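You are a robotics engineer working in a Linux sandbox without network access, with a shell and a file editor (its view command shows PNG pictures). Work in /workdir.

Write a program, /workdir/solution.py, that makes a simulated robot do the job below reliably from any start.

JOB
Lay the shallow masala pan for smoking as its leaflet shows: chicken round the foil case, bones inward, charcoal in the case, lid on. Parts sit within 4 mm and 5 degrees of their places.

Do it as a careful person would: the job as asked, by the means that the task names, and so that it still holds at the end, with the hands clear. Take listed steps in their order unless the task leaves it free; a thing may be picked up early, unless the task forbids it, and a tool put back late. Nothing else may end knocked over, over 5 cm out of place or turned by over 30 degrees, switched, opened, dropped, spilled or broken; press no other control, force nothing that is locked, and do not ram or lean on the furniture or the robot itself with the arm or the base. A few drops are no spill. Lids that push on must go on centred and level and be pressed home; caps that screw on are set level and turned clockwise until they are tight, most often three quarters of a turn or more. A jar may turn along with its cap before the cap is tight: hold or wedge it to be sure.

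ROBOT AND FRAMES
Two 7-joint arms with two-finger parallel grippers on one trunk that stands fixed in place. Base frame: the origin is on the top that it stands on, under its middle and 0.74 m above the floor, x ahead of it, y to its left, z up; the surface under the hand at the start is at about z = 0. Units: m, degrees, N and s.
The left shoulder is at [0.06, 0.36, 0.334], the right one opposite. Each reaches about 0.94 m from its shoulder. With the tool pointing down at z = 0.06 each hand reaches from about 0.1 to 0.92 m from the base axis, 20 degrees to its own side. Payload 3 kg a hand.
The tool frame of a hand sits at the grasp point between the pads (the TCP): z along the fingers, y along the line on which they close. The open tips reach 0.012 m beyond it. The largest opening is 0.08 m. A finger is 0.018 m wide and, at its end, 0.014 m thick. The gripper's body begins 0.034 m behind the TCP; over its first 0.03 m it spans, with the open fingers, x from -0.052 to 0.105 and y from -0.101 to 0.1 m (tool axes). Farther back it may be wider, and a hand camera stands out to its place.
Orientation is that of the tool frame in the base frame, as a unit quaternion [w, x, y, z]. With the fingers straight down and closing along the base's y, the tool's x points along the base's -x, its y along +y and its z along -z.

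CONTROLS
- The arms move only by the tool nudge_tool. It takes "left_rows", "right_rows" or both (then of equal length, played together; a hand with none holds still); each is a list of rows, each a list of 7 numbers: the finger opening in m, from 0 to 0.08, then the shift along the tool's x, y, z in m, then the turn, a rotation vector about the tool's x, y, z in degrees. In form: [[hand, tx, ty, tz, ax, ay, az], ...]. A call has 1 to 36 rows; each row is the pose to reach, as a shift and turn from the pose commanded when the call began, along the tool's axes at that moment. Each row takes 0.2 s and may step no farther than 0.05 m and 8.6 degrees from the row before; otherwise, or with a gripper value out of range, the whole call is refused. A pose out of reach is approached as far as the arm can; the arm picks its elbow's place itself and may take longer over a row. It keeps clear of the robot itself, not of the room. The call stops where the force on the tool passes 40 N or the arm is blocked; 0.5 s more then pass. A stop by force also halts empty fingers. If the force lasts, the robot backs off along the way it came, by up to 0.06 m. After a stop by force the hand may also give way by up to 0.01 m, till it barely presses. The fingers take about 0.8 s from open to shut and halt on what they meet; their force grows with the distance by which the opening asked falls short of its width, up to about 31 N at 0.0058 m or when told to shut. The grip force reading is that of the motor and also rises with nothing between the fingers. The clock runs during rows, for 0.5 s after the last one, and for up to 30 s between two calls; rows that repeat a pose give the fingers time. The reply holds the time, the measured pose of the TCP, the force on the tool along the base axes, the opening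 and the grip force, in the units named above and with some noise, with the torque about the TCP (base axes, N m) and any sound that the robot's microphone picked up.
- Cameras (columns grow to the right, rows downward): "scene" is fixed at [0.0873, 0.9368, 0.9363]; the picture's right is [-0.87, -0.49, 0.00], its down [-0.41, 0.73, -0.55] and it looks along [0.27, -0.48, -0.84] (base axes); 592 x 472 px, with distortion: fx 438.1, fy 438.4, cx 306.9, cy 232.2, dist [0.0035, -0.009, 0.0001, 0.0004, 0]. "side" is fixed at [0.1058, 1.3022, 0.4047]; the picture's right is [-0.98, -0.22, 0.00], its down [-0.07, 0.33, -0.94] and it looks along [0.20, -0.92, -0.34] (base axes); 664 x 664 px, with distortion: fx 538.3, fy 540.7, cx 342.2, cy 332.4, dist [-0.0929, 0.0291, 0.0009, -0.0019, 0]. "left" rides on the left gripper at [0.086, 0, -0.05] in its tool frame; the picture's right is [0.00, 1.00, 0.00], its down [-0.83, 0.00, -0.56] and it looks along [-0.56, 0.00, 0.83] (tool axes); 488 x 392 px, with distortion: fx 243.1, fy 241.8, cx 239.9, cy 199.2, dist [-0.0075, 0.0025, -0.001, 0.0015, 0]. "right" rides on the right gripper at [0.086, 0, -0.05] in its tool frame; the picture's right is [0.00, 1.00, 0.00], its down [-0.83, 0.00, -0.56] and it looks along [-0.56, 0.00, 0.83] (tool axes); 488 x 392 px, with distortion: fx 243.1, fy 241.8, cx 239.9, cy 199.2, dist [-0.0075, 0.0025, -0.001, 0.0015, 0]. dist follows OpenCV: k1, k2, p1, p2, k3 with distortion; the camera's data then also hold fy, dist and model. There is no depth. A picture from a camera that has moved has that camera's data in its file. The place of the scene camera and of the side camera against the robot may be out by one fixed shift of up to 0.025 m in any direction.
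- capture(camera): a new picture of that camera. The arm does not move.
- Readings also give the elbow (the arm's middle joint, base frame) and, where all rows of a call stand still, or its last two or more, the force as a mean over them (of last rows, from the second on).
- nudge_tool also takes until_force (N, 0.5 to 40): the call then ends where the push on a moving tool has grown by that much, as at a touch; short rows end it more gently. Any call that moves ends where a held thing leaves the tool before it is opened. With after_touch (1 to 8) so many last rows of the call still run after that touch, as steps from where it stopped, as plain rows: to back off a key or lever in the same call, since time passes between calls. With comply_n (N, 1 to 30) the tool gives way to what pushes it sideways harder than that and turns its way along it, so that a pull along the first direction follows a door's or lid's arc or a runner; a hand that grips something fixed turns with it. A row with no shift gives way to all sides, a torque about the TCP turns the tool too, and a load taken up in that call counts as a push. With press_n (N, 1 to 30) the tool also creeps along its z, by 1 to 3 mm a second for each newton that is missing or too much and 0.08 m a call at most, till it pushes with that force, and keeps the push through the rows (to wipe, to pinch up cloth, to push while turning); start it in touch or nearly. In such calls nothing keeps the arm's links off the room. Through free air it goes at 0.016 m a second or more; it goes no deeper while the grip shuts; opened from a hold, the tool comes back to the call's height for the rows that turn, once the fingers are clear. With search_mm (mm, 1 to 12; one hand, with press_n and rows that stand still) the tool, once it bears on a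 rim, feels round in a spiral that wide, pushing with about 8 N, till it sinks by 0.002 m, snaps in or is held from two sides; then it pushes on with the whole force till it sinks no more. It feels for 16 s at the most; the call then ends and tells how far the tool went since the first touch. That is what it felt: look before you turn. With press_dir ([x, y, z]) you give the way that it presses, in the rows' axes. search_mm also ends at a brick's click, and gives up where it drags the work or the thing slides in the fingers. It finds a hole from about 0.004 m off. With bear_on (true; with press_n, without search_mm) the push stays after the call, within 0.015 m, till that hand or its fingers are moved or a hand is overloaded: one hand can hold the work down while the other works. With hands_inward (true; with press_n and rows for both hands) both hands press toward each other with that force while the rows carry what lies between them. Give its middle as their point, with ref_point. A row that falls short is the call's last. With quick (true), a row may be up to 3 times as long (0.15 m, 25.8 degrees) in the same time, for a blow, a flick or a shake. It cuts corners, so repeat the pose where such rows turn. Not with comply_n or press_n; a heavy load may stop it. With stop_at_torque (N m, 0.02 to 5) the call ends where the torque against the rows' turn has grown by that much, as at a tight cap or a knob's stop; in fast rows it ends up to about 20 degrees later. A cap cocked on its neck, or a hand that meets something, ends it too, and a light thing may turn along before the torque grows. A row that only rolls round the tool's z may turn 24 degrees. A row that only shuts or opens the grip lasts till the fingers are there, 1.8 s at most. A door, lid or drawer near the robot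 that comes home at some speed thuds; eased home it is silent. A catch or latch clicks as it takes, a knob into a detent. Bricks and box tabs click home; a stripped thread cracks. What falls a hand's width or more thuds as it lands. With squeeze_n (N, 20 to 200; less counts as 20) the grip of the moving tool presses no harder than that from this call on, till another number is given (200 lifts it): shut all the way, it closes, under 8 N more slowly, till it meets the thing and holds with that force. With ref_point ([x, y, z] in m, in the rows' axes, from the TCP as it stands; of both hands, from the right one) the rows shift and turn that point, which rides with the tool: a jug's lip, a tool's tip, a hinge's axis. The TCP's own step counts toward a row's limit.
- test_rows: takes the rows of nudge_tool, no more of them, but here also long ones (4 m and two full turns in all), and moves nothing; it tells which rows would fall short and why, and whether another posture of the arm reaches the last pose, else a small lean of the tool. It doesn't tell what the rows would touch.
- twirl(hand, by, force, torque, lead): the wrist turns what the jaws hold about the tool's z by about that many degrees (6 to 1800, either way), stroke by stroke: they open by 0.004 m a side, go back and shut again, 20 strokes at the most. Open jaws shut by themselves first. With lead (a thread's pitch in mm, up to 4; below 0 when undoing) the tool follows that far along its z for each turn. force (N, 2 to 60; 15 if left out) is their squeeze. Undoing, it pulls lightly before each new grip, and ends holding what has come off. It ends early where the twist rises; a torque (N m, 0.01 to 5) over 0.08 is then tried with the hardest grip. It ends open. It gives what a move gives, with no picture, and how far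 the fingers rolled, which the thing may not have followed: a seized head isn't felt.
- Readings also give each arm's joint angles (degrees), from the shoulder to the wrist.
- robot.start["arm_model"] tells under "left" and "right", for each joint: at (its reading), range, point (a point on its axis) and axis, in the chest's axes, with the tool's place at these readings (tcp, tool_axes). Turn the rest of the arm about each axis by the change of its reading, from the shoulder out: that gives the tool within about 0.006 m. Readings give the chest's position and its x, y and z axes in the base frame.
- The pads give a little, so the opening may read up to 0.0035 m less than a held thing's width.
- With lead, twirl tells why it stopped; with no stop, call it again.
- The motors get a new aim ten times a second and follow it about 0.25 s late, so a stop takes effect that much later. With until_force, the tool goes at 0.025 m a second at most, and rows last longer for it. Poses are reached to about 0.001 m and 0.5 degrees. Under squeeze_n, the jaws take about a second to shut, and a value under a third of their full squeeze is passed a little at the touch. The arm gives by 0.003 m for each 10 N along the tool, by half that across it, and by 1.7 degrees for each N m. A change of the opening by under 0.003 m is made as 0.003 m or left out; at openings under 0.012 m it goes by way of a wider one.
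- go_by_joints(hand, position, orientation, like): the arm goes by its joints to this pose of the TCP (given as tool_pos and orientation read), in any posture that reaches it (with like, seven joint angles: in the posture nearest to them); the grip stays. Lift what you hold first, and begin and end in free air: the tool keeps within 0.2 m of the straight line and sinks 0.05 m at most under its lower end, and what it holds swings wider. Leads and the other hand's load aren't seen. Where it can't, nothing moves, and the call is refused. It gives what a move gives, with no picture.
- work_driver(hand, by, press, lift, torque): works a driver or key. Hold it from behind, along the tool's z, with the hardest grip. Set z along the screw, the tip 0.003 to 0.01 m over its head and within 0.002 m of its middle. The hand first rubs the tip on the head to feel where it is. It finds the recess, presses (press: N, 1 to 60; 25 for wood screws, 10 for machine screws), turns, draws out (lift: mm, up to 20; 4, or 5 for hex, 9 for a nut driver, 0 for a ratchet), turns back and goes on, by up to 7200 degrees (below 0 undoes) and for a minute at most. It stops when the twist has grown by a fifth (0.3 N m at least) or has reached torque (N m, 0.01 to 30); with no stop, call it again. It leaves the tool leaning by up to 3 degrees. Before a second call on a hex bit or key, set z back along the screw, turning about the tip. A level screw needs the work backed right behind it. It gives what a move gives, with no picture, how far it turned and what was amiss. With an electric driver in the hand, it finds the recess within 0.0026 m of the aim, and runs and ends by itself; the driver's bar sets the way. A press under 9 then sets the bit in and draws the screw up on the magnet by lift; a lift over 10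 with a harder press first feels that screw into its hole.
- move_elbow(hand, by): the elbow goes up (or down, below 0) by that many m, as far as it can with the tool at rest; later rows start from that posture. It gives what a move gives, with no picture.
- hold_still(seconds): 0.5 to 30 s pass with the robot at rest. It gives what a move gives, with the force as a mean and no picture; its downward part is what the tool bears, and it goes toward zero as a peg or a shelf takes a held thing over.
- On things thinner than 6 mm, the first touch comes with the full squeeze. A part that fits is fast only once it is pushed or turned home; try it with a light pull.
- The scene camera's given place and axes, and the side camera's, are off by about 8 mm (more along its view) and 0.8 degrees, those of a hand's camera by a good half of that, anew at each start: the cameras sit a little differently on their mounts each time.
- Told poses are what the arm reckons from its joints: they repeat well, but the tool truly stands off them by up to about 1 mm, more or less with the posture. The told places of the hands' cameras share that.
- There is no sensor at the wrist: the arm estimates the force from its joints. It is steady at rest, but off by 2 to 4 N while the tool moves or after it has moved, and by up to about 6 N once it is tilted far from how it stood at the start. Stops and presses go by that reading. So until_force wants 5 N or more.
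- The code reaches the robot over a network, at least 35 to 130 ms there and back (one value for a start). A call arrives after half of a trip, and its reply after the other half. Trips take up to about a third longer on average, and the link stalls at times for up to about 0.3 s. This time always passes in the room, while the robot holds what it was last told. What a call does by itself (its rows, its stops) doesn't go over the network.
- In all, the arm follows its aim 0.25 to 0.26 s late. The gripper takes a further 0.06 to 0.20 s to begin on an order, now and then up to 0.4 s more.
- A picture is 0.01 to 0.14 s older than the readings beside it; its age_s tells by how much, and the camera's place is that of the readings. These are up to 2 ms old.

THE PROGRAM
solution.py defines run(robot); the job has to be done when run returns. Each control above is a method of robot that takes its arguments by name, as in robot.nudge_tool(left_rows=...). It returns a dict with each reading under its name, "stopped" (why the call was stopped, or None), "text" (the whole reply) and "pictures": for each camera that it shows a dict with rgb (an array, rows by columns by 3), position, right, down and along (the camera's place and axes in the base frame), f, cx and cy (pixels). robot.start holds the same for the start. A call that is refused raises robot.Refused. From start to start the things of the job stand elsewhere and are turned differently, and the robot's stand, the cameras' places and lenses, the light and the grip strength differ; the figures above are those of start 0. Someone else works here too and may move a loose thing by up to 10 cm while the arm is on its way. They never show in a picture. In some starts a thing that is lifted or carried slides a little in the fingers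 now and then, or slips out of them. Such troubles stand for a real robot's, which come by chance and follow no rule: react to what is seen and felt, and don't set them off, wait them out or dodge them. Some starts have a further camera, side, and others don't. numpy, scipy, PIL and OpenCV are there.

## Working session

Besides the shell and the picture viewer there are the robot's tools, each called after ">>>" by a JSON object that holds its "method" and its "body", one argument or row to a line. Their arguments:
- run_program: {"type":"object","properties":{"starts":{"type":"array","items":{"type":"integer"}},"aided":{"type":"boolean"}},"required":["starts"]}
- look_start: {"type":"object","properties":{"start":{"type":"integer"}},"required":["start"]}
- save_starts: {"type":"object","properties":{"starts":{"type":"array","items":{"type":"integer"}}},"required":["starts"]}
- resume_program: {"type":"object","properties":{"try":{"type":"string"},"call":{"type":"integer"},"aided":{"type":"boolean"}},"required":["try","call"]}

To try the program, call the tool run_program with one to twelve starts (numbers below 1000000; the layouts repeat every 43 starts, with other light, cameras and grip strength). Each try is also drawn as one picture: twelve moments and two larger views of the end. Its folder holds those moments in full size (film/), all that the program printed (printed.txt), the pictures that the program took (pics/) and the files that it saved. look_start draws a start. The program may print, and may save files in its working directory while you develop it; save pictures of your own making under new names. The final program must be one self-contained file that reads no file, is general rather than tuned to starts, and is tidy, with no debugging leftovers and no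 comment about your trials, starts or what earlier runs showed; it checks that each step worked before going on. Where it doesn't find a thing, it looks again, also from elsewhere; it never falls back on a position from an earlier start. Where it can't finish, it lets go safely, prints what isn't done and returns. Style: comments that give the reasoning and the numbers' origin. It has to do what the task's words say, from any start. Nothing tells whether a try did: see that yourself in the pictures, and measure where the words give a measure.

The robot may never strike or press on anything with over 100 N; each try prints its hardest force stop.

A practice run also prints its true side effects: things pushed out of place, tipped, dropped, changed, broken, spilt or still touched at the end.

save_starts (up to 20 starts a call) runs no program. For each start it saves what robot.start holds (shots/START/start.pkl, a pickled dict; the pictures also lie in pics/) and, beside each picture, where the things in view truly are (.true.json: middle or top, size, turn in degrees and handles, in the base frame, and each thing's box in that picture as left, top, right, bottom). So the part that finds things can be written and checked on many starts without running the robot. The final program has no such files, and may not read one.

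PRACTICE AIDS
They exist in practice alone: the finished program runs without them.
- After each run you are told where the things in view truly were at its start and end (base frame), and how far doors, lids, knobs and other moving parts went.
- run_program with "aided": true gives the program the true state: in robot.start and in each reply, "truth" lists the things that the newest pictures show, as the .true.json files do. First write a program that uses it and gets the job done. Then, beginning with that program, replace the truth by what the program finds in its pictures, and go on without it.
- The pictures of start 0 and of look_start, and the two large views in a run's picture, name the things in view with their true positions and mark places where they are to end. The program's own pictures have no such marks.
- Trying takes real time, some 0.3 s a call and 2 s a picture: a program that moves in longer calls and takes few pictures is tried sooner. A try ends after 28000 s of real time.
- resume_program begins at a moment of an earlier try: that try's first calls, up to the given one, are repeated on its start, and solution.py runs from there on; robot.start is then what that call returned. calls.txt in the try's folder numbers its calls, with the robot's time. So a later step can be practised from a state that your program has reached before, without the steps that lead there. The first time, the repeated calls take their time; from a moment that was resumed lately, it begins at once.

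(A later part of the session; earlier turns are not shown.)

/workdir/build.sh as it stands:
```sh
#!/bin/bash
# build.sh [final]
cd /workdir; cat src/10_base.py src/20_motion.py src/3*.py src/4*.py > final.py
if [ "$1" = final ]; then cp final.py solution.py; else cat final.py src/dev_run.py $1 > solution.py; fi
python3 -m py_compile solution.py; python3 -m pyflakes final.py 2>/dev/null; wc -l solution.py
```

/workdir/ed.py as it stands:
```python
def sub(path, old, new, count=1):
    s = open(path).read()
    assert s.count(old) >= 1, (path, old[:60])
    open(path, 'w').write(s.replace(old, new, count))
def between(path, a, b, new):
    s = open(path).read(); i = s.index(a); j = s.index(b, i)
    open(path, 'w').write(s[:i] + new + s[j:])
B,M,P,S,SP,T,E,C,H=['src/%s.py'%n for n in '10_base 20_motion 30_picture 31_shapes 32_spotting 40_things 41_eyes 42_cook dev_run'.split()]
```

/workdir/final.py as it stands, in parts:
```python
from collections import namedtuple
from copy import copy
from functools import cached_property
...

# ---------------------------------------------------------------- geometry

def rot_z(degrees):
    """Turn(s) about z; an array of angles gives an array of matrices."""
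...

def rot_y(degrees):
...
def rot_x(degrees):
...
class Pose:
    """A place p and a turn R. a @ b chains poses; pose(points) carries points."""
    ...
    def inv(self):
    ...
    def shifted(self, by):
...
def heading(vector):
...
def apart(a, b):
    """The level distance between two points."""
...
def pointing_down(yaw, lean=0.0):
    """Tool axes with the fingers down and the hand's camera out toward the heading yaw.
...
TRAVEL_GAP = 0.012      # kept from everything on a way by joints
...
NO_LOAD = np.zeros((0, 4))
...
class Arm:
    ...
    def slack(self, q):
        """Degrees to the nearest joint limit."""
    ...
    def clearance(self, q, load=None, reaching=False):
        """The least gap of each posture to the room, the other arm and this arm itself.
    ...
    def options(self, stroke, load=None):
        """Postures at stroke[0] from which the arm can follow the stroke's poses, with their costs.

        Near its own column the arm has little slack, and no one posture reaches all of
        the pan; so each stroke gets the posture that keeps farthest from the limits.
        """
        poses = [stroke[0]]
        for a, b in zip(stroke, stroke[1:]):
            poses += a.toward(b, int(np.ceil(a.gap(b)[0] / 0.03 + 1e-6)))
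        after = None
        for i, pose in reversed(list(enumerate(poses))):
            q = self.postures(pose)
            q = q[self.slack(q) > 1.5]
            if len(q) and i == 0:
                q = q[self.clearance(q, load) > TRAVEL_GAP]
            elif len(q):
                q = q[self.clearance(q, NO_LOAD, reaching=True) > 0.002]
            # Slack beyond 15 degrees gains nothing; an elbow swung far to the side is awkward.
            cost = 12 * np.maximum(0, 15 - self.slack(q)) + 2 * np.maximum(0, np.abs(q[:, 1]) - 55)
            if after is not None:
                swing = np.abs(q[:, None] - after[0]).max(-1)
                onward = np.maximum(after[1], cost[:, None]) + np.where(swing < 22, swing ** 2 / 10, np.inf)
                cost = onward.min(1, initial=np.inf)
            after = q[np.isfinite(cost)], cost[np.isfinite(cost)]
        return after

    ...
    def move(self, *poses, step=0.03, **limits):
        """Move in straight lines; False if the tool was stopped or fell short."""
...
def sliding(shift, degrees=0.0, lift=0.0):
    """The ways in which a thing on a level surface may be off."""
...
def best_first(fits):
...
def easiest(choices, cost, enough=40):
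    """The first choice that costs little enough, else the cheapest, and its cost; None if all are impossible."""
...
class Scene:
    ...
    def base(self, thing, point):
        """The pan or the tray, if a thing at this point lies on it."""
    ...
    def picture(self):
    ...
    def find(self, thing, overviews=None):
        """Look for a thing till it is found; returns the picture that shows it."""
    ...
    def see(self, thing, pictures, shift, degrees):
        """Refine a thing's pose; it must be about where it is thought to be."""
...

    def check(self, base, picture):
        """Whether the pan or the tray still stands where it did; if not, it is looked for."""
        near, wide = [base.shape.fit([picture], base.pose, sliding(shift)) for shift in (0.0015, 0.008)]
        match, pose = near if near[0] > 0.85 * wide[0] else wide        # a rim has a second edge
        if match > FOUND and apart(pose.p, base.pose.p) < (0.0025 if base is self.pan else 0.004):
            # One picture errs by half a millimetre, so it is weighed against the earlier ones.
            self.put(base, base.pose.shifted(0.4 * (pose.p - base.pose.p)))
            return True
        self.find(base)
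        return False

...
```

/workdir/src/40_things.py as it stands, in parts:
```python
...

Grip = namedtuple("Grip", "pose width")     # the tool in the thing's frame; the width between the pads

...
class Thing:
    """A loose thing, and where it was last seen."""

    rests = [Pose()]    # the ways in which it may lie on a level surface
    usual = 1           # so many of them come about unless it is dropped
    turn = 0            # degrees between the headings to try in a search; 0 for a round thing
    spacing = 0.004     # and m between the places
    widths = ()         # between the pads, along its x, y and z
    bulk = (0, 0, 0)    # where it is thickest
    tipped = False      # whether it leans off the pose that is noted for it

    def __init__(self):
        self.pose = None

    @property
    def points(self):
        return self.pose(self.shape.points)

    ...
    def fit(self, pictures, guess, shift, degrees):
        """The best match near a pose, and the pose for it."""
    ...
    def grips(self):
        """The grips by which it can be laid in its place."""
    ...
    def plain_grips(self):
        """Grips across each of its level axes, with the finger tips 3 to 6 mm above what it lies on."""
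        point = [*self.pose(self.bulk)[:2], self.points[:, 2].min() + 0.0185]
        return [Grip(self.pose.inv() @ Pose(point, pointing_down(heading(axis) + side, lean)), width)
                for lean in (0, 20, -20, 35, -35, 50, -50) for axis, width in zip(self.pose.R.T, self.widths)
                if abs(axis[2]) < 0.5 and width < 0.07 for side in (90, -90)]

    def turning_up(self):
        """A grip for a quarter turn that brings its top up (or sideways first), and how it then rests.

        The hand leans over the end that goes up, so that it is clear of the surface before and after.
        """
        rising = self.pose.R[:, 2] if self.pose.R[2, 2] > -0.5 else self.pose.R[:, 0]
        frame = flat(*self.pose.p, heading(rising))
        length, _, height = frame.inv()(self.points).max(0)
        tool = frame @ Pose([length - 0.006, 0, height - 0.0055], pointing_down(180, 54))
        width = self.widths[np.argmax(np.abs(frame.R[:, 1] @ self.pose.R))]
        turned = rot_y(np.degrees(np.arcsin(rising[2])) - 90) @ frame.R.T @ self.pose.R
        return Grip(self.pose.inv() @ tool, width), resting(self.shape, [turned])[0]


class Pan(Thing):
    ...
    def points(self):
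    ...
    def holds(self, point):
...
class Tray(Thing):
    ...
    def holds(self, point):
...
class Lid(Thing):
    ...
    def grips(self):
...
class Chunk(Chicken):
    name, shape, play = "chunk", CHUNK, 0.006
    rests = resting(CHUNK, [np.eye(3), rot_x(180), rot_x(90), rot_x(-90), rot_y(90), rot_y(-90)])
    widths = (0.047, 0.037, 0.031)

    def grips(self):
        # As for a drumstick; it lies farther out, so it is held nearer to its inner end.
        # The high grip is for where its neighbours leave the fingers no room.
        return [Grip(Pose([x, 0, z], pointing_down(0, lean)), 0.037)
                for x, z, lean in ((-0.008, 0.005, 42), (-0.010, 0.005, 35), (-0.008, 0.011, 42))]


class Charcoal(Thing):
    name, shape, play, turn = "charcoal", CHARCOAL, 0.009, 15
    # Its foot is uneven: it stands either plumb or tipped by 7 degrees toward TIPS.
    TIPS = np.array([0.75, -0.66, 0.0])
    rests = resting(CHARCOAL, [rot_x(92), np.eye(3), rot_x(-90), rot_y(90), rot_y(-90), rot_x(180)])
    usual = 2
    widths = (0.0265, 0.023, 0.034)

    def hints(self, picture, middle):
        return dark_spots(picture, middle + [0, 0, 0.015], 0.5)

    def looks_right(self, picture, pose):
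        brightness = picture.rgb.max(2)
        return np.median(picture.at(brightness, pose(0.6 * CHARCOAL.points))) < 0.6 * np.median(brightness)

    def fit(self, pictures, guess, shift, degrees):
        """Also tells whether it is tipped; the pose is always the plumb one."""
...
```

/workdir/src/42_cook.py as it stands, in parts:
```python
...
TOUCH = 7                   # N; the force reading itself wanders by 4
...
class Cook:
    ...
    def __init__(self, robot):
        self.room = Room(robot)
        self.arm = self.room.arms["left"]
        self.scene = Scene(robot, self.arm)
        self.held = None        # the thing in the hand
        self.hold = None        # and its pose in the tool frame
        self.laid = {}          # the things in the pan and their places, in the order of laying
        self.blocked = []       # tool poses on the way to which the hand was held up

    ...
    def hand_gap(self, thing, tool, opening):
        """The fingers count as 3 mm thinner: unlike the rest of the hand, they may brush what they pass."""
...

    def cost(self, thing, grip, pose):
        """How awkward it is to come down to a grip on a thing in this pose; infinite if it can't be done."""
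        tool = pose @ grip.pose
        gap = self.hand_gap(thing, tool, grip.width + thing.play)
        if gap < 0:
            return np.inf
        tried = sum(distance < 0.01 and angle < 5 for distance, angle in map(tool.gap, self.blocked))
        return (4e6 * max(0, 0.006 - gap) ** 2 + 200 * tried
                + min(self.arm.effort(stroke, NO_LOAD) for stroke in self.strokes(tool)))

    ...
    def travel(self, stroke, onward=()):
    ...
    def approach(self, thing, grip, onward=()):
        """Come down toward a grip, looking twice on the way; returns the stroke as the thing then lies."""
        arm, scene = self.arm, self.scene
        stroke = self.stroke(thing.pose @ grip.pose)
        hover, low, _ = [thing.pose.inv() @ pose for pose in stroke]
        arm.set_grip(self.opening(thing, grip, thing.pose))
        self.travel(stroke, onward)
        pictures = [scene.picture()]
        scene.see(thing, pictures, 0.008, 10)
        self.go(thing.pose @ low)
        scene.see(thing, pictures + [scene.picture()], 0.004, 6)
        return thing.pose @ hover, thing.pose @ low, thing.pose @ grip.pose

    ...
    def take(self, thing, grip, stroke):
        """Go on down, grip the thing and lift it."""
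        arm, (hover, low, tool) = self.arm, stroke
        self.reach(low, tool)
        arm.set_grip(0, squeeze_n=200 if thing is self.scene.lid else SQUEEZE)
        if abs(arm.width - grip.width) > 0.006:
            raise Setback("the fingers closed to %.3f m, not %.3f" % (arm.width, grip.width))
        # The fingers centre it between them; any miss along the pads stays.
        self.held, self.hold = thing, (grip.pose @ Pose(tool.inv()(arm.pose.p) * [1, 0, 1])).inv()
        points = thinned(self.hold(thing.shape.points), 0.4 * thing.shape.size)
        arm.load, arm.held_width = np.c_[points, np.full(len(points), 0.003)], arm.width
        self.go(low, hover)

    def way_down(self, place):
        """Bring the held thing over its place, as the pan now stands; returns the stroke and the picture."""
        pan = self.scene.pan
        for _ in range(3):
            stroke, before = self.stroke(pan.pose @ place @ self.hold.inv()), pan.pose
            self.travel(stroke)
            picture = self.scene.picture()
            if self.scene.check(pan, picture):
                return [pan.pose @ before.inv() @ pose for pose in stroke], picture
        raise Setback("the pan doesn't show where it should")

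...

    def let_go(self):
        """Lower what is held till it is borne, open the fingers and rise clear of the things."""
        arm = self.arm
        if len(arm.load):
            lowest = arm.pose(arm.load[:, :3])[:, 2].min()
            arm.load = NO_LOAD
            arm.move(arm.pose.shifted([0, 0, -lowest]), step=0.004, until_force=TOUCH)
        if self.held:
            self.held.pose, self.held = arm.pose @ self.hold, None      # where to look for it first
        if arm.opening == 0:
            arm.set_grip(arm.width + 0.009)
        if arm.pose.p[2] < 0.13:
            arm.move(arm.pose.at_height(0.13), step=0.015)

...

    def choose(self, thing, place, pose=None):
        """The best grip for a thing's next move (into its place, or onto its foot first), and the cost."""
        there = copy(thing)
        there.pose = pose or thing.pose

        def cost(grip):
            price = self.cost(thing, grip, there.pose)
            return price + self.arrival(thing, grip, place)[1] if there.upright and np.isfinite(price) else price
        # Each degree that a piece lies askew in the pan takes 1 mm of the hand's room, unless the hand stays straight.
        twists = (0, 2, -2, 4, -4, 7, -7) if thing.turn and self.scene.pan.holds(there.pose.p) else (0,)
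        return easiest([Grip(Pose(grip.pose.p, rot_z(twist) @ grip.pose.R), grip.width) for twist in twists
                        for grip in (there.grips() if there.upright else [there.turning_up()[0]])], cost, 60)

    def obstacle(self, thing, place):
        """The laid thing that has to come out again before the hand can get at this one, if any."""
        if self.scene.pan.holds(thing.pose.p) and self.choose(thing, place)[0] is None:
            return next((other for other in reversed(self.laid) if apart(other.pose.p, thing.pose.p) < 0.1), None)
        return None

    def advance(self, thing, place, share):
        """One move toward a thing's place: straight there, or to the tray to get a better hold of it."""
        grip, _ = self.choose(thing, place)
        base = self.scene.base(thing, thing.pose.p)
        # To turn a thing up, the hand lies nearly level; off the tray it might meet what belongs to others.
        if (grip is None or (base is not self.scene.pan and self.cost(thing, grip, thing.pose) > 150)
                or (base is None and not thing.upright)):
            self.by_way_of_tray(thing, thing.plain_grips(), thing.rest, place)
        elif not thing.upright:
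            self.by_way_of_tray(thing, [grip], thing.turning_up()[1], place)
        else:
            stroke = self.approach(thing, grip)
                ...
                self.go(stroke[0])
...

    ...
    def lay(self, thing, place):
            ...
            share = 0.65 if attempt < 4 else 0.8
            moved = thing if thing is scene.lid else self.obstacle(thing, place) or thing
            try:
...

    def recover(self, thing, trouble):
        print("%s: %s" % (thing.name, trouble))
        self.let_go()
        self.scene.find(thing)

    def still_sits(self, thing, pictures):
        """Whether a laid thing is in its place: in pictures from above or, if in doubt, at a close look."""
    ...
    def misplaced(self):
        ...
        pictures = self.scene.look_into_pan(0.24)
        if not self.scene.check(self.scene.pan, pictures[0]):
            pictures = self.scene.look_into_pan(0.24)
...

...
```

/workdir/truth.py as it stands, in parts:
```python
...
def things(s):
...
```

```bash
cd /workdir && cat > p5.py <<'EOF'
from ed import *
sub(B, '''

# ---------------------------------------------------------------- geometry''', '''

class Misjudged(Setback):
    """A closer look has shown that a thing lies otherwise than the move was planned for."""


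# ---------------------------------------------------------------- geometry''')
# self clearance
sub(M, '''            if len(q) and i == 0:
                q = q[self.clearance(q, load) > TRAVEL_GAP]
            elif len(q):
                q = q[self.clearance(q, NO_LOAD, reaching=True) > 0.002]
            # Slack beyond 15 degrees gains nothing; an elbow swung far to the side is awkward.
            cost = 12 * np.maximum(0, 15 - self.slack(q)) + 2 * np.maximum(0, np.abs(q[:, 1]) - 55)
''', '''            if len(q) and i == 0:
                q = q[self.clearance(q, load) > TRAVEL_GAP]
            gaps = self.clearance(q, NO_LOAD, reaching=True) if len(q) else np.zeros(0)
            # Slack beyond 15 degrees gains nothing; an elbow swung far to the side is awkward;
            # and the robot may refuse to come within 0.03 of itself.
            cost = (12 * np.maximum(0, 15 - self.slack(q)) + 2 * np.maximum(0, np.abs(q[:, 1]) - 55)
                    + np.where(gaps > 0.002, 4000 * np.maximum(0, 0.03 - gaps), np.inf))
''')
# things
sub(T, '''    tipped = False ''', '''    likenesses = ()     # turns after which it looks much the same from afar
    tipped = False ''')
sub(T, '''Grip = namedtuple''', '''HALF_TURNS = (rot_x(180), rot_y(180), rot_z(180))

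Grip = namedtuple''')
sub(T, '''    widths = (0.047, 0.037, 0.031)
''', '''    widths, likenesses = (0.047, 0.037, 0.031), HALF_TURNS
''')
sub(T, '''    widths = (0.0265, 0.023, 0.034)
''', '''    widths, likenesses = (0.0265, 0.023, 0.034), HALF_TURNS
''')
between(T, '''        """Grips across each of its level axes''', '''    def turning_up''', '''        """Grips across each of its level axes, with the finger tips some 5 or else 10 mm above what it lies on."""
        middle, bottom = self.pose(self.bulk)[:2], self.points[:, 2].min()
        return [Grip(self.pose.inv() @ Pose([*middle, bottom + z], pointing_down(heading(axis) + side, lean)), width)
                for z, leans in ((0.0185, (0, 20, -20, 35, -35, 50, -50)), (0.0235, (45, -45))) for lean in leans
                for axis, width in zip(self.pose.R.T, self.widths) if abs(axis[2]) < 0.5 and width < 0.07
                for side in (90, -90)]

''')
# eyes
sub(E, '''    def check(self, base, picture):
        """Whether the pan or the tray still stands where it did; if not, it is looked for."""''', '''    def verify(self, thing, pictures):
        """From near by, a thing matches at least 8 percent better than its likenesses."""
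        fits = [thing.shape.fit(pictures, thing.pose @ Pose(R=turn), sliding(0.004, 10))
                for turn in (np.eye(3), *thing.likenesses)] if thing.likenesses else [(1, None)]
        match, pose = best_first(fits)[0]
        if match > 1.08 * fits[0][0]:
            thing.pose = pose
            raise Misjudged("it lies the other way round")

    def check(self, base, picture, allowed=0.004):
        """Whether the pan or the tray still stands where it did; if not, it is looked for."""''')
sub(E, "apart(pose.p, base.pose.p) < (0.0025 if base is self.pan else 0.004):", "apart(pose.p, base.pose.p) < allowed:")
# cook
sub(C, '''        scene.see(thing, pictures + [scene.picture()], 0.004, 6)
''', '''        pictures.append(scene.picture())
        scene.see(thing, pictures, 0.004, 6)
        scene.verify(thing, pictures)
''')
sub(C, '''        for _ in range(3):
            stroke, before = self.stroke(pan.pose @ place''', '''        # Half of its rim, seen past the hand, now and then puts a pan that was just found 3 mm off.
        for allowed in (0.0025, 0.004, 0.005):
            stroke, before = self.stroke(pan.pose @ place''')
sub(C, "if self.scene.check(pan, picture):", "if self.scene.check(pan, picture, allowed):")
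sub(C, "if not self.scene.check(self.scene.pan, pictures[0]):", "if not self.scene.check(self.scene.pan, pictures[0], 0.0025):")
sub(C, '''        self.let_go()
        self.scene.find(thing)
''', '''        self.let_go()
        if not isinstance(trouble, Misjudged):
            self.scene.find(thing)
''')
sub(C, '''        self.hold = None        # and its pose in the tool frame
''', '''        self.hold = None        # its pose in the tool frame
        self.source = None      # and the stroke by which it was taken
''')
sub(C, '''        self.held, self.hold = thing, (grip''', '''        self.source = stroke
        self.held, self.hold = thing, (grip''')
between(C, '''    def let_go(self)''', '''        if self.held:''', '''    def let_go(self):
        """Lower what is held till it is borne, open the fingers and rise clear of the things."""
        arm = self.arm
        # Unless it is nearly down, it goes back to where it came from.
        with suppress(Setback):
            if len(arm.load) and arm.pose(arm.load[:, :3])[:, 2].min() > 0.085:
                arm.travel(self.source)
                arm.move(self.source[1], step=0.01, until_force=TOUCH + 2)
        if len(arm.load):
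            lowest = arm.pose(arm.load[:, :3])[:, 2].min()
            arm.load = NO_LOAD
            arm.move(arm.pose.shifted([0, 0, -lowest]), step=0.004, until_force=TOUCH)
''')
sub(B, 'from copy import copy', 'from contextlib import suppress\nfrom copy import copy')
between(C, '''        if self.scene.pan.holds(thing.pose.p) and self.choose(thing, place)[0] is None:''', '''    def advance(''', '''        grip, _ = self.choose(thing, place) if self.scene.pan.holds(thing.pose.p) else (True, 0)
        return None

''')
between(C, '''    def obstacle(self''', '''    def advance(''', '''    def obstacle(self, thing):
        """The last laid of a thing's neighbours, if they keep the fingers from it."""
        near = [other for other in self.laid if other is not self.scene.case and apart(other.pose.p, thing.pose.p) < 0.1]

        def has_room(grip):
            tool = thing.pose @ grip.pose
            return self.hand_gap(thing, tool, grip.width + thing.play) > 0 and not self.failures(tool)
        return near[-1] if near and not any(map(has_room, self.grips(thing))) else None

''')
sub(C, "self.obstacle(thing, place) or thing", "self.obstacle(thing) or thing")
sub(C, '''        tried = sum(distance < 0.01 and angle < 5 for distance, angle in map(tool.gap, self.blocked))
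        return (4e6 * max(0, 0.006 - gap) ** 2 + 200 * tried
''', '''        return (4e6 * max(0, 0.006 - gap) ** 2 + 200 * self.failures(tool)
''')
sub(C, '''    def cost(self, thing, grip, pose):''', '''    def failures(self, tool):
        """How often the hand was held up on its way to about this pose."""
        return sum(distance < 0.01 and angle < 6 for distance, angle in map(tool.gap, self.blocked))

    def cost(self, thing, grip, pose):''')
between(C, '''        # Each degree that a piece lies askew''', '''    def obstacle(''', '''        return easiest(self.grips(there), cost, 60)

''')
sub(C, '''    def choose(self, thing, place, pose=None):''', '''    def grips(self, thing):
        """The grips for a thing's next move: into its place, or onto its foot first."""
        # Each degree that a piece lies askew in the pan takes 1 mm of the hand's room, unless the hand stays straight.
        twists = (0, 2, -2, 4, -4, 7, -7) if thing.turn and self.scene.pan.holds(thing.pose.p) else (0,)
        return [Grip(Pose(grip.pose.p, rot_z(twist) @ grip.pose.R), grip.width)
                for twist in twists for grip in (thing.grips() if thing.upright else [thing.turning_up()[0]])]

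    def choose(self, thing, place, pose=None):''')
sub(C, '''"""The best grip for a thing's next move (into its place, or onto its foot first), and the cost."""''', '''"""The best of these grips, and the cost."""''')
EOF
python3 p5.py; ./build.sh; python3 dry.py "[29,0]" & python3 dry.py "[32,17]"; wait
```

```text
1755 solution.py
32 19s foi[20 c39]>11 dru[0 c19]>T0.43,0.39,40:9 dru[35 c28]>17 dru[0 c9]>T0.43,0.39,40:9 dru[35 c28]>8 dru[20 c14]>T0.43,0.39,40:6 dru[35 c28]>13 dru[20 c14]>T0.43,0.39,40:6 dru[42 c20]>9 dru[50 c12]>T0.34,0.40,-48:8 dru[42 c11]>7 dru[50 c11]>T0.34,0.40,-48:8 dru[42 c11]>8 chu[0 c22]>T0.43,0.39,40:19 chu[42 c20]>7 chu[20 c85]>T0.42,0.33,40:16 chu[42 c32]>8 chu[45 c217]>T0.43,0.39,-48:17 chu[42 c8]>9 cha[0 c37]>T0.43,0.39,-3:19 cha[54 c31]>T0.42,0.33,41:27 cha[14 c12]>9 lid[25 c14]>0
29 22s foi[20 c56]>6 dru[0 c8]>T0.44,0.41,39:12 dru[35 c25]>17 dru[0 c17]>T0.44,0.41,39:12 dru[35 c25]>8 dru[20 c14]>T0.44,0.41,-6:14 dru[35 c21]>13 dru[20 c14]>T0.44,0.41,-6:14 dru[35 c21]>10 dru[35 c22]>T0.35,0.36,-51:17 dru[42 c12]>7 dru[35 c43]>T0.35,0.36,-51:17 dru[42 c12]>8 chu[35 c40]>24 chu[20 c15]>T0.44,0.41,-6:5 chu[35 c25]>25 chu[50 c11]>T0.35,0.36,-50:8 chu[42 c12]>9 cha[0 c14]>T0.44,0.41,-50:9 cha[54 c13]>T0.44,0.35,129:17 cha[14 c25]>9 lid[25 c4]>0
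17 14s foi[20 c4]>38 dru[35 c11]>130 dru[42 c13]>60 dru[42 c3]>50 dru[42 c26]>59 dru[42 c7]>13 dru[35 c7]>77 chu[42 c11]>65 chu[42 c16]>11 chu[42 c6]>36 cha[0 c6]>T0.27,0.79,11:5 cha[54 c7]>T0.27,0.79,101:7 cha[22 c3]>20 lid[25 c11]>0
0 12s foi[20 c35]>14 dru[35 c6]>69 dru[42 c5]>57 dru[42 c10]>18 dru[35 c5]>37 dru[42 c9]>13 dru[42 c5]>79 chu[42 c61]>20 chu[0 c6]>T0.30,0.79,-4:5 chu[42 c5]>10 chu[0 c22]>T0.30,0.79,-4:5 chu[42 c5]>20 cha[0 c4]>T0.30,0.79,-3:5 cha[54 c6]>T0.30,0.79,86:6 cha[14 c3]>28 lid[25 c13]>0
```

```bash
cd /workdir && ls src && wc -l src/* && cat src/10_base.py src/20_motion.py
```

```text
00_dev.py
10_base.py
20_motion.py
30_picture.py
31_shapes.py
32_spotting.py
40_things.py
41_eyes.py
42_cook.py
dev_help.py
dev_run.py
    1 src/00_dev.py
  124 src/10_base.py
  338 src/20_motion.py
  151 src/30_picture.py
   91 src/31_shapes.py
   64 src/32_spotting.py
  219 src/40_things.py
  247 src/41_eyes.py
  433 src/42_cook.py
   32 src/dev_help.py
   88 src/dev_run.py
 1788 total
from collections import namedtuple
from contextlib import suppress
from copy import copy
from functools import cached_property

import cv2
import numpy as np
from scipy import ndimage
from scipy.optimize import least_squares
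from scipy.spatial.distance import cdist
from scipy.spatial.transform import Rotation


class Failed(Exception):
    """A step that could not be done."""


class Setback(Failed):
    """A step that went amiss, and that a new look and a new try may mend."""


class Misjudged(Setback):
    """A closer look has shown that a thing lies otherwise than the move was planned for."""


# ---------------------------------------------------------------- geometry

def rot_z(degrees):
    """Turn(s) about z; an array of angles gives an array of matrices."""
    a = np.radians(degrees)
    c, s, o = np.cos(a), np.sin(a), np.zeros_like(a)
    return np.moveaxis(np.array([[c, -s, o], [s, c, o], [o, o, o + 1]]), (0, 1), (-2, -1))


def rot_y(degrees):
    a = np.radians(degrees)
    c, s, o = np.cos(a), np.sin(a), np.zeros_like(a)
    return np.moveaxis(np.array([[c, o, s], [o, o + 1, o], [-s, o, c]]), (0, 1), (-2, -1))


def rot_x(degrees):
    return rot_z(-90) @ rot_y(degrees) @ rot_z(90)


def rot_vec(radians):
    return cv2.Rodrigues(np.asarray(radians, float))[0]


class Pose:
    """A place p and a turn R. a @ b chains poses; pose(points) carries points."""

    def __init__(self, p=(0, 0, 0), R=np.eye(3)):
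        self.p, self.R = np.array(p, float), np.array(R, float)

    def __matmul__(self, other):
        return Pose(self(other.p), self.R @ other.R)

    def __call__(self, points):
        return np.asarray(points) @ self.R.T + self.p

    def inv(self):
        return Pose(-self.R.T @ self.p, self.R.T)

    def shifted(self, by):
        return Pose(self.p + by, self.R)

    def at_height(self, z):
        return Pose([self.p[0], self.p[1], z], self.R)

    def nudged(self, step):
        """Shifted by step[:3] and turned about its own origin by step[3:] (outer axes)."""
        return Pose(self.p + step[:3], rot_vec(step[3:]) @ self.R)

    def toward(self, other, count):
        """So many even steps along the straight way to another pose."""
        change = np.r_[other.p - self.p, Rotation.from_matrix(other.R @ self.R.T).as_rotvec()]
        return [self.nudged(change * (i + 1) / count) for i in range(count)]

    def gap(self, other):
        """Distance in m and angle in degrees to another pose."""
        angle = Rotation.from_matrix(self.R.T @ other.R).magnitude()
        return float(np.linalg.norm(self.p - other.p)), float(np.degrees(angle))

    @property
    def yaw(self):
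        return heading(self.R[:, 0])


def heading(vector):
    return float(np.degrees(np.arctan2(vector[1], vector[0])))


def apart(a, b):
    """The level distance between two points."""
    return float(np.hypot(a[0] - b[0], a[1] - b[1]))


def flat(x, y, z, yaw=0.0):
    return Pose([x, y, z], rot_z(yaw))


def pointing_down(yaw, lean=0.0):
    """Tool axes with the fingers down and the hand's camera out toward the heading yaw.

    A positive lean tips the hand away from that heading, which lifts the camera.
    """
    return rot_z(yaw) @ rot_y(-lean) @ np.diag([1.0, -1.0, -1.0])


def circle(radius, z, count):
    a = np.linspace(0, 2 * np.pi, count, endpoint=False)
    return np.c_[radius * np.cos(a), radius * np.sin(a), np.full(count, z)]


def segment_distance(points, a, b):
    """Distance of points (..., n, 3) from the segment(s) a-b (..., 3)."""
    a, b = np.asarray(a, float)[..., None, :], np.asarray(b, float)[..., None, :]
    t = ((points - a) * (b - a)).sum(-1) / ((b - a) ** 2).sum(-1)
    return np.linalg.norm(points - a - np.clip(t, 0, 1)[..., None] * (b - a), axis=-1)


def thinned(points, spacing):
    """One of the points for each cube of that size."""
    return points[np.unique(np.round(points / spacing), axis=0, return_index=True)[1]]


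# ---------------------------------------------------------------- the arms

# The chain of start["arm_model"] with all joints at zero: axes alternate between z and y.
UPPER_ARM = np.array([0.0825, 0.0, 0.316])
FOREARM = np.array([-0.0825, 0.0, 0.384])
WRIST_TO_TCP = np.array([-0.088, 0.0, 0.207])
CAMERA_AT = np.array([0.086, 0.0, -0.05])
TIP_REACH, FINGER_HALF_WIDTH, FINGER_THICKNESS = 0.012, 0.009, 0.014
TRAVEL_GAP = 0.012      # kept from everything on a way by joints
MOST_ROWS = 36
NO_LOAD = np.zeros((0, 4))
WALL_X = 0.735          # where the top meets the wall behind it


def hand_balls(opening):
    """The hand as balls (x, y, z, radius) in the tool frame, from its given spans and from feeling its edges."""
    balls = []
    for side in (-1, 1):
        y = side * (opening / 2 + FINGER_THICKNESS / 2)
        balls += [(x, y, 0.005, 0.007) for x in (-0.003, 0.003)]
        balls += [(0, y + side * 0.001, -0.008, 0.009), (0, y + side * 0.005, -0.024, 0.011)]
    balls += [(x, y, -0.042, 0.0075) for x in (-0.0124, 0.0124) for y in np.linspace(-0.0905, 0.0905, 13)]
    balls += [(0, y, -0.072, 0.029) for y in np.linspace(-0.074, 0.074, 7)]
    balls += [(-0.036, 0, -0.066, 0.017), (-0.036, 0, -0.09, 0.017),      # cable plug
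              (-0.047, 0, -0.051, 0.007),
              (0.086, 0, -0.054, 0.022), (0.055, 0, -0.075, 0.012),       # camera and its stalk
              (0, 0, -0.13, 0.046), (0, 0.065, -0.128, 0.032), (0, -0.03, -0.128, 0.03),
              (0, 0, -0.18, 0.05), (0, 0, -0.225, 0.052)]                 # flange and last joint
    return np.array(balls)


class Arm:
    """One arm: its kinematics, its ways through the room and the calls that move it."""

    def __init__(self, robot, side, room):
        self.robot, self.side, self.room = robot, side, room
        model = robot.start["arm_model"][side]
        self.limits = np.array(model["range"], float)
        self.shoulder = np.array(robot.start["chest position"]) + model["point"][0]
        self.sense = np.sign(model["axis"][0][2])    # the left arm's z joints count backward
        self.load = NO_LOAD                          # balls round what the hand holds
        self.held_width = 0.0                        # how wide that was between the pads
        self.random = np.random.default_rng(0)
        self.reply = robot.start
        self.opening = min(self.width, 0.08)         # the commanded opening

    # -- readings

    @property
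    def pose(self):
        w, x, y, z = self.reply[self.side + "_orientation"]
        return Pose(self.reply[self.side + "_tool_pos"], Rotation.from_quat([x, y, z, w]).as_matrix())

    @property
    def joints(self):
        return np.array(self.reply[self.side + "_joint angles"], float)

    @property
    def width(self):
        return float(self.reply[self.side + "_grip_width"])

    def note(self, reply):
        """Take in a reply. The fingers keep squeezing, so they close up if the load is gone."""
        self.reply = reply
        if len(self.load) and self.width < self.held_width - 0.012:
            self.load = NO_LOAD
            raise Setback("it has slipped out of the fingers")

    # -- kinematics

    def frames(self, q):
        """TCP, tool axes, elbow and wrist for joint angles (n, 7)."""
        upper = rot_z(self.sense * q[:, 0]) @ rot_y(q[:, 1]) @ rot_z(self.sense * q[:, 2])
        fore = upper @ rot_y(q[:, 3])
        hand = fore @ rot_z(self.sense * q[:, 4]) @ rot_y(q[:, 5])
        elbow = self.shoulder + upper @ UPPER_ARM
        wrist = elbow + fore @ FOREARM
        return wrist + hand @ WRIST_TO_TCP, hand @ rot_z(self.sense * q[:, 6]), elbow, wrist

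    def postures(self, pose):
        """All postures for a pose: four for each angle of the last joint, NaN where there is none."""
        q7 = np.arange(self.limits[6, 0] + 2, self.limits[6, 1], 3.0)
        hand = pose.R @ rot_z(-self.sense * q7)
        span = pose.p - hand @ WRIST_TO_TCP - self.shoulder
        a, b = np.linalg.norm(UPPER_ARM), np.linalg.norm(FOREARM)
        found = []
        with np.errstate(invalid="ignore"):
            # The distance from shoulder to wrist fixes the elbow's bend; the same vector,
            # seen from the forearm and from the hand, then fixes the two wrist joints.
            q4 = np.degrees(np.arccos(((span ** 2).sum(1) - a * a - b * b) / (2 * a * b))
                            + np.arctan2(UPPER_ARM[0], UPPER_ARM[2]) - np.arctan2(FOREARM[0], FOREARM[2]))
            in_fore = rot_y(-q4) @ UPPER_ARM + FOREARM
            in_hand = np.einsum("nij,ni->nj", hand, span)
            for wrist_way in (1, -1):
                q6 = np.degrees(wrist_way * np.arccos(in_fore[:, 2] / np.hypot(in_hand[:, 0], in_hand[:, 2]))
                                - np.arctan2(in_hand[:, 0], in_hand[:, 2]))
                bent = np.einsum("nij,nj->ni", rot_y(q6), in_hand)
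                q5 = np.degrees(np.arctan2(0, in_fore[:, 0]) - np.arctan2(bent[:, 1], bent[:, 0]))
                upper = hand @ rot_y(-q6) @ rot_z(-q5) @ rot_y(-q4)
                for way in (1, -1):
                    q1 = np.degrees(np.arctan2(way * upper[:, 1, 2], way * upper[:, 0, 2]))
                    q2 = way * np.degrees(np.arccos(upper[:, 2, 2]))
                    q3 = np.degrees(np.arctan2(way * upper[:, 2, 1], -way * upper[:, 2, 0]))
                    found.append(np.c_[self.sense * q1, q2, self.sense * q3, q4, self.sense * q5, q6, q7])
        middle = self.limits.mean(1)
        return (np.vstack(found) - middle + 180) % 360 - 180 + middle

    def slack(self, q):
        """Degrees to the nearest joint limit."""
        return np.nan_to_num(np.minimum(q - self.limits[:, 0], self.limits[:, 1] - q).min(-1), nan=-1.0)

    # -- clearance

    def balls(self, q, hand):
        """Centres (n, m, 3) and radii of the hand's balls and of those round forearm and upper arm."""
        tcp, axes, elbow, wrist = self.frames(q)
        joint7 = tcp - axes[:, :, 2] * WRIST_TO_TCP[2]
        links = [(wrist + joint7) / 2] + [wrist + (elbow - wrist) * t for t in (0, 0.15, 0.3, 0.5, 0.75, 1)]
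        links.append((elbow + self.shoulder) / 2)
        centres = np.concatenate([tcp[:, None] + np.einsum("nij,mj->nmi", axes, hand[:, :3]),
                                  np.stack(links, 1)], 1)
        # The wrist and the forearm's lower part bulge to one side, hence their larger balls.
        return centres, np.r_[hand[:, 3], 0.06, 0.085, 0.09, 0.075, 0.075, 0.08, 0.11, 0.08]

    def clearance(self, q, load=None, reaching=False):
        """The least gap of each posture to the room, the other arm and this arm itself.

        The links are to stay above the loose things, and so is the hand unless it is reaching for one.
        """
        hand = np.vstack([self.load if load is None else load, hand_balls(0.08)])
        centres, radii = self.balls(q, hand)
        floors = np.where((np.arange(len(radii)) < len(hand)) & reaching, -1.0, self.room.floor(centres))
        gaps = np.minimum(self.room.distance(centres), centres[..., 2] - floors) - radii
        other = self.room.arms["right" if self.side == "left" else "left"]
        theirs, their_radii = other.balls(other.joints[None], hand_balls(0.08))
        big = their_radii > 0.019
        between = cdist(centres.reshape(-1, 3), theirs[0, big]) - their_radii[big]
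        gaps = np.minimum(gaps, between.min(1).reshape(gaps.shape) - radii - 0.02)
        gaps = np.minimum(gaps, segment_distance(centres, other.shoulder * [1, 1, 0], other.shoulder) - 0.13 - radii)

        # Against itself only the hand and the wrist count: the joint limits part the rest.
        outer, outer_radii = centres[:, :-6], radii[:-6]
        cross = rot_z(self.sense * q[:, 0]) @ np.array([0, 0.065, 0])
        foot = self.shoulder * [1, 1, 0.1]
        _, _, elbow, wrist = self.frames(q)
        own = np.minimum.reduce([
            segment_distance(outer, self.shoulder * [1, 1, 0], self.shoulder) - 0.075,
            segment_distance(outer, foot - [0.01, 0, 0], foot - [0.08, 0, 0]) - 0.10,
            segment_distance(outer, self.shoulder - cross, self.shoulder + cross) - 0.07,
            segment_distance(outer, np.broadcast_to(self.shoulder, elbow.shape), elbow) - 0.07]) - outer_radii
        palm = len(hand) - 2
        folded = segment_distance(centres[:, :palm], elbow, wrist + (elbow - wrist) * 0.2) - 0.07 - radii[:palm]
        return np.minimum.reduce([gaps.min(1), own.min(1), folded.min(1)])

    # -- planning

    def options(self, stroke, load=None):
        """Postures at stroke[0] from which the arm can follow the stroke's poses, with their costs.

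        Near its own column the arm has little slack, and no one posture reaches all of
        the pan; so each stroke gets the posture that keeps farthest from the limits.
        """
        poses = [stroke[0]]
        for a, b in zip(stroke, stroke[1:]):
            poses += a.toward(b, int(np.ceil(a.gap(b)[0] / 0.03 + 1e-6)))
        after = None
        for i, pose in reversed(list(enumerate(poses))):
            q = self.postures(pose)
            q = q[self.slack(q) > 1.5]
            if len(q) and i == 0:
                q = q[self.clearance(q, load) > TRAVEL_GAP]
            gaps = self.clearance(q, NO_LOAD, reaching=True) if len(q) else np.zeros(0)
            # Slack beyond 15 degrees gains nothing; an elbow swung far to the side is awkward;
            # and the robot may refuse to come within 0.03 of itself.
            cost = (12 * np.maximum(0, 15 - self.slack(q)) + 2 * np.maximum(0, np.abs(q[:, 1]) - 55)
                    + np.where(gaps > 0.002, 4000 * np.maximum(0, 0.03 - gaps), np.inf))
            if after is not None:
                swing = np.abs(q[:, None] - after[0]).max(-1)
                onward = np.maximum(after[1], cost[:, None]) + np.where(swing < 22, swing ** 2 / 10, np.inf)
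                cost = onward.min(1, initial=np.inf)
            after = q[np.isfinite(cost)], cost[np.isfinite(cost)]
        return after

    def effort(self, stroke, load=None):
        """How awkward a stroke is at best; infinite if the arm can't do it."""
        return self.options(stroke, load)[1].min(initial=np.inf)

    def way_is_free(self, a, b, gap):
        q = np.linspace(a, b, int(np.abs(b - a).max() / 2.5) + 2)
        if self.clearance(q[::4]).min() < gap or self.clearance(q).min() < gap:
            return False
        # What is carried stays within 60 degrees of hanging straight down.
        return not len(self.load) or self.frames(q)[1][:, 2, 2].max() < -np.cos(np.radians(60))

    def plan(self, goal):
        """A free way in joint space: two random trees grown toward each other, then shortened."""
        start = self.joints
        gap = min(TRAVEL_GAP, self.clearance(np.array([start, goal])).min() - 0.002)
        way = [start, goal] if self.way_is_free(start, goal, gap) else None
        trees = [[[start]], [[goal]]]
        for turn in range(0 if way else 600):
            sample = start + (goal - start) * self.random.random() + self.random.normal(0, 12 + turn / 8, 7)
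            sample = np.clip(sample, self.limits[:, 0] + 10, self.limits[:, 1] - 10)
            if self.clearance(sample[None])[0] < TRAVEL_GAP:
                continue
            joined = []
            for tree in trees:
                branch = min(tree, key=lambda b: np.abs(b[-1] - sample).sum())
                if self.way_is_free(branch[-1], sample, gap):
                    tree.append(branch + [sample])
                    joined.append(branch)
            if len(joined) == 2:
                way = joined[0] + [sample] + joined[1][::-1]
                break
        i = 0
        while way and i + 2 < len(way):
            if self.way_is_free(way[i], way[i + 2], gap):
                del way[i + 1]
            else:
                i += 1
        return way

    # -- moving

    def travel(self, stroke):
        """Go by joints to stroke[0], in a posture from which the arm can follow the whole stroke."""
        distance, angle = self.pose.gap(stroke[0])
        if distance < 0.02 and angle < 15 and self.can_follow(stroke) and self.move(stroke[0]):
            return
        postures, cost = self.options(stroke)
        for _ in range(8):
            if not np.isfinite(cost).any():
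                break
            goal = postures[np.argmin(cost + 0.35 * np.abs(postures - self.joints).sum(1))]
            alike = np.abs(postures - goal).max(1) < 30
            way = self.plan(goal)
            if way and not self.follow(way):
                cost[alike] += 40
                continue
            if way and self.move(stroke[0]) and (len(stroke) == 1 or self.can_follow(stroke[1:])):
                return
            cost[alike] = np.inf
        raise Setback("the %s arm finds no way to %s" % (self.side, stroke[-1].p.round(3)))

    def follow(self, way):
        """Follow a way in joint space; False if the arm has left it.

        go_by_joints picks its own way on a long move, so it is led in short legs. Where it
        refuses a leg, rows take the hand along the same line and the arm places the elbow.
        """
        legs = [way[0]]
        for a, b in zip(way, way[1:]):
            legs += list(np.linspace(a, b, int(np.ceil(np.abs(b - a).max() / 35 + 1e-6)) + 1)[1:])
        for a, b in zip(legs, legs[1:]):
            if np.abs(self.joints - a).max() > 25:
                return False
            poses = [Pose(p, R) for p, R in zip(*self.frames(np.linspace(a, b, 4)[1:])[:2])]
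            x, y, z, w = Rotation.from_matrix(poses[-1].R).as_quat().tolist()
            try:
                self.note(self.robot.go_by_joints(hand=self.side, position=poses[-1].p.tolist(),
                                                  orientation=[w, x, y, z], like=b.tolist()))
            except self.robot.Refused:
                if not self.move(*poses):
                    return False
            if self.reply["stopped"]:
                return False
        return True

    def steps(self, poses, step):
        """Even steps along straight lines from the tool's pose through the given ones."""
        steps = []
        for a, b in zip([self.pose, *poses], poses):
            distance, angle = a.gap(b)
            steps += a.toward(b, int(max(1, np.ceil(distance / step), np.ceil(angle / 7))))
        return steps

    def rows(self, steps):
        """Counted from the measured pose, rows also make up for what the arm lags behind its aim."""
        rows = [self.pose.inv() @ step for step in steps]
        return {self.side + "_rows": [[self.opening, *row.p.tolist(),
                                       *Rotation.from_matrix(row.R).as_rotvec(degrees=True).tolist()] for row in rows]}

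    def can_follow(self, poses):
        reply = self.robot.test_rows(**self.rows(self.steps(poses, 0.03)[:MOST_ROWS]))
        return "every row is in reach" in reply["text"]

    def move(self, *poses, step=0.03, **limits):
        """Move in straight lines; False if the tool was stopped or fell short."""
        steps = self.steps(poses, step)
        for first in range(0, len(steps), MOST_ROWS):
            part = steps[first:first + MOST_ROWS]
            self.note(self.robot.nudge_tool(**self.rows(part), **limits))
            distance, angle = self.pose.gap(part[-1])
            if self.reply["stopped"] or distance > 0.006 or angle > 3:
                return False
        return True

    def set_grip(self, opening, **limits):
        self.opening = float(np.clip(opening, 0.0, 0.08))
        self.reply = self.robot.nudge_tool(**{self.side + "_rows": [[self.opening] + [0.0] * 6] * 2}, **limits)


def leaflet_distance(points):
    """A leaflet is a wedge behind its lower edge: 0.42 wide, 0.265 high, leaning back by 30 degrees."""
    x, y, z = np.moveaxis(points, -1, 0)
    outside = np.stack([0.5 * z - 0.866 * x, np.abs(y) - 0.21, z - 0.265])
    return np.linalg.norm(np.maximum(outside, 0), axis=0) + np.minimum(outside.max(0), 0)


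class Room:
    """What the arms must keep clear of, beyond the top and the loose things on it."""

    def __init__(self, robot):
        self.arms = {side: Arm(robot, side, self) for side in ("left", "right")}
        self.leaflets = []
        self.covered = None     # the pan, while the lid may be on it

    def floor(self, points):
        """The height that no loose thing passes: the pan's rim is 0.075 high, the lid's knob on it 0.125."""
        off = np.linalg.norm((points - self.covered.pose.p)[..., :2], axis=-1) if self.covered else 1.0
        return np.maximum(0.08, 0.14 - 0.45 * off)

    def distance(self, points):
        x, z = points[..., 0], points[..., 2]
        # The switch stands 0.015 out of the wall, from 0.38 up.
        gaps = WALL_X - x - 0.015 * (z > 0.33)
        # The mast rises from a clamp between the arms and leans back.
        gaps = np.minimum(gaps, segment_distance(points, [0, 0, 0], [-0.15, 0, 1.0]) - 0.09)
        # Until the leaflets have been seen, one may stand anywhere along the wall.
        seen = [leaflet.inv()(points) for leaflet in self.leaflets]
        return np.minimum.reduce([gaps, *map(leaflet_distance, seen or [points * [1, 0, 1] - [0.51, 0, 0]])])

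    def hides(self, point, camera):
        """Whether a leaflet stands between the two."""
        sight = np.linspace(camera, point, 100)
        return any(leaflet_distance(leaflet.inv()(sight)).min() < 0 for leaflet in self.leaflets)
```

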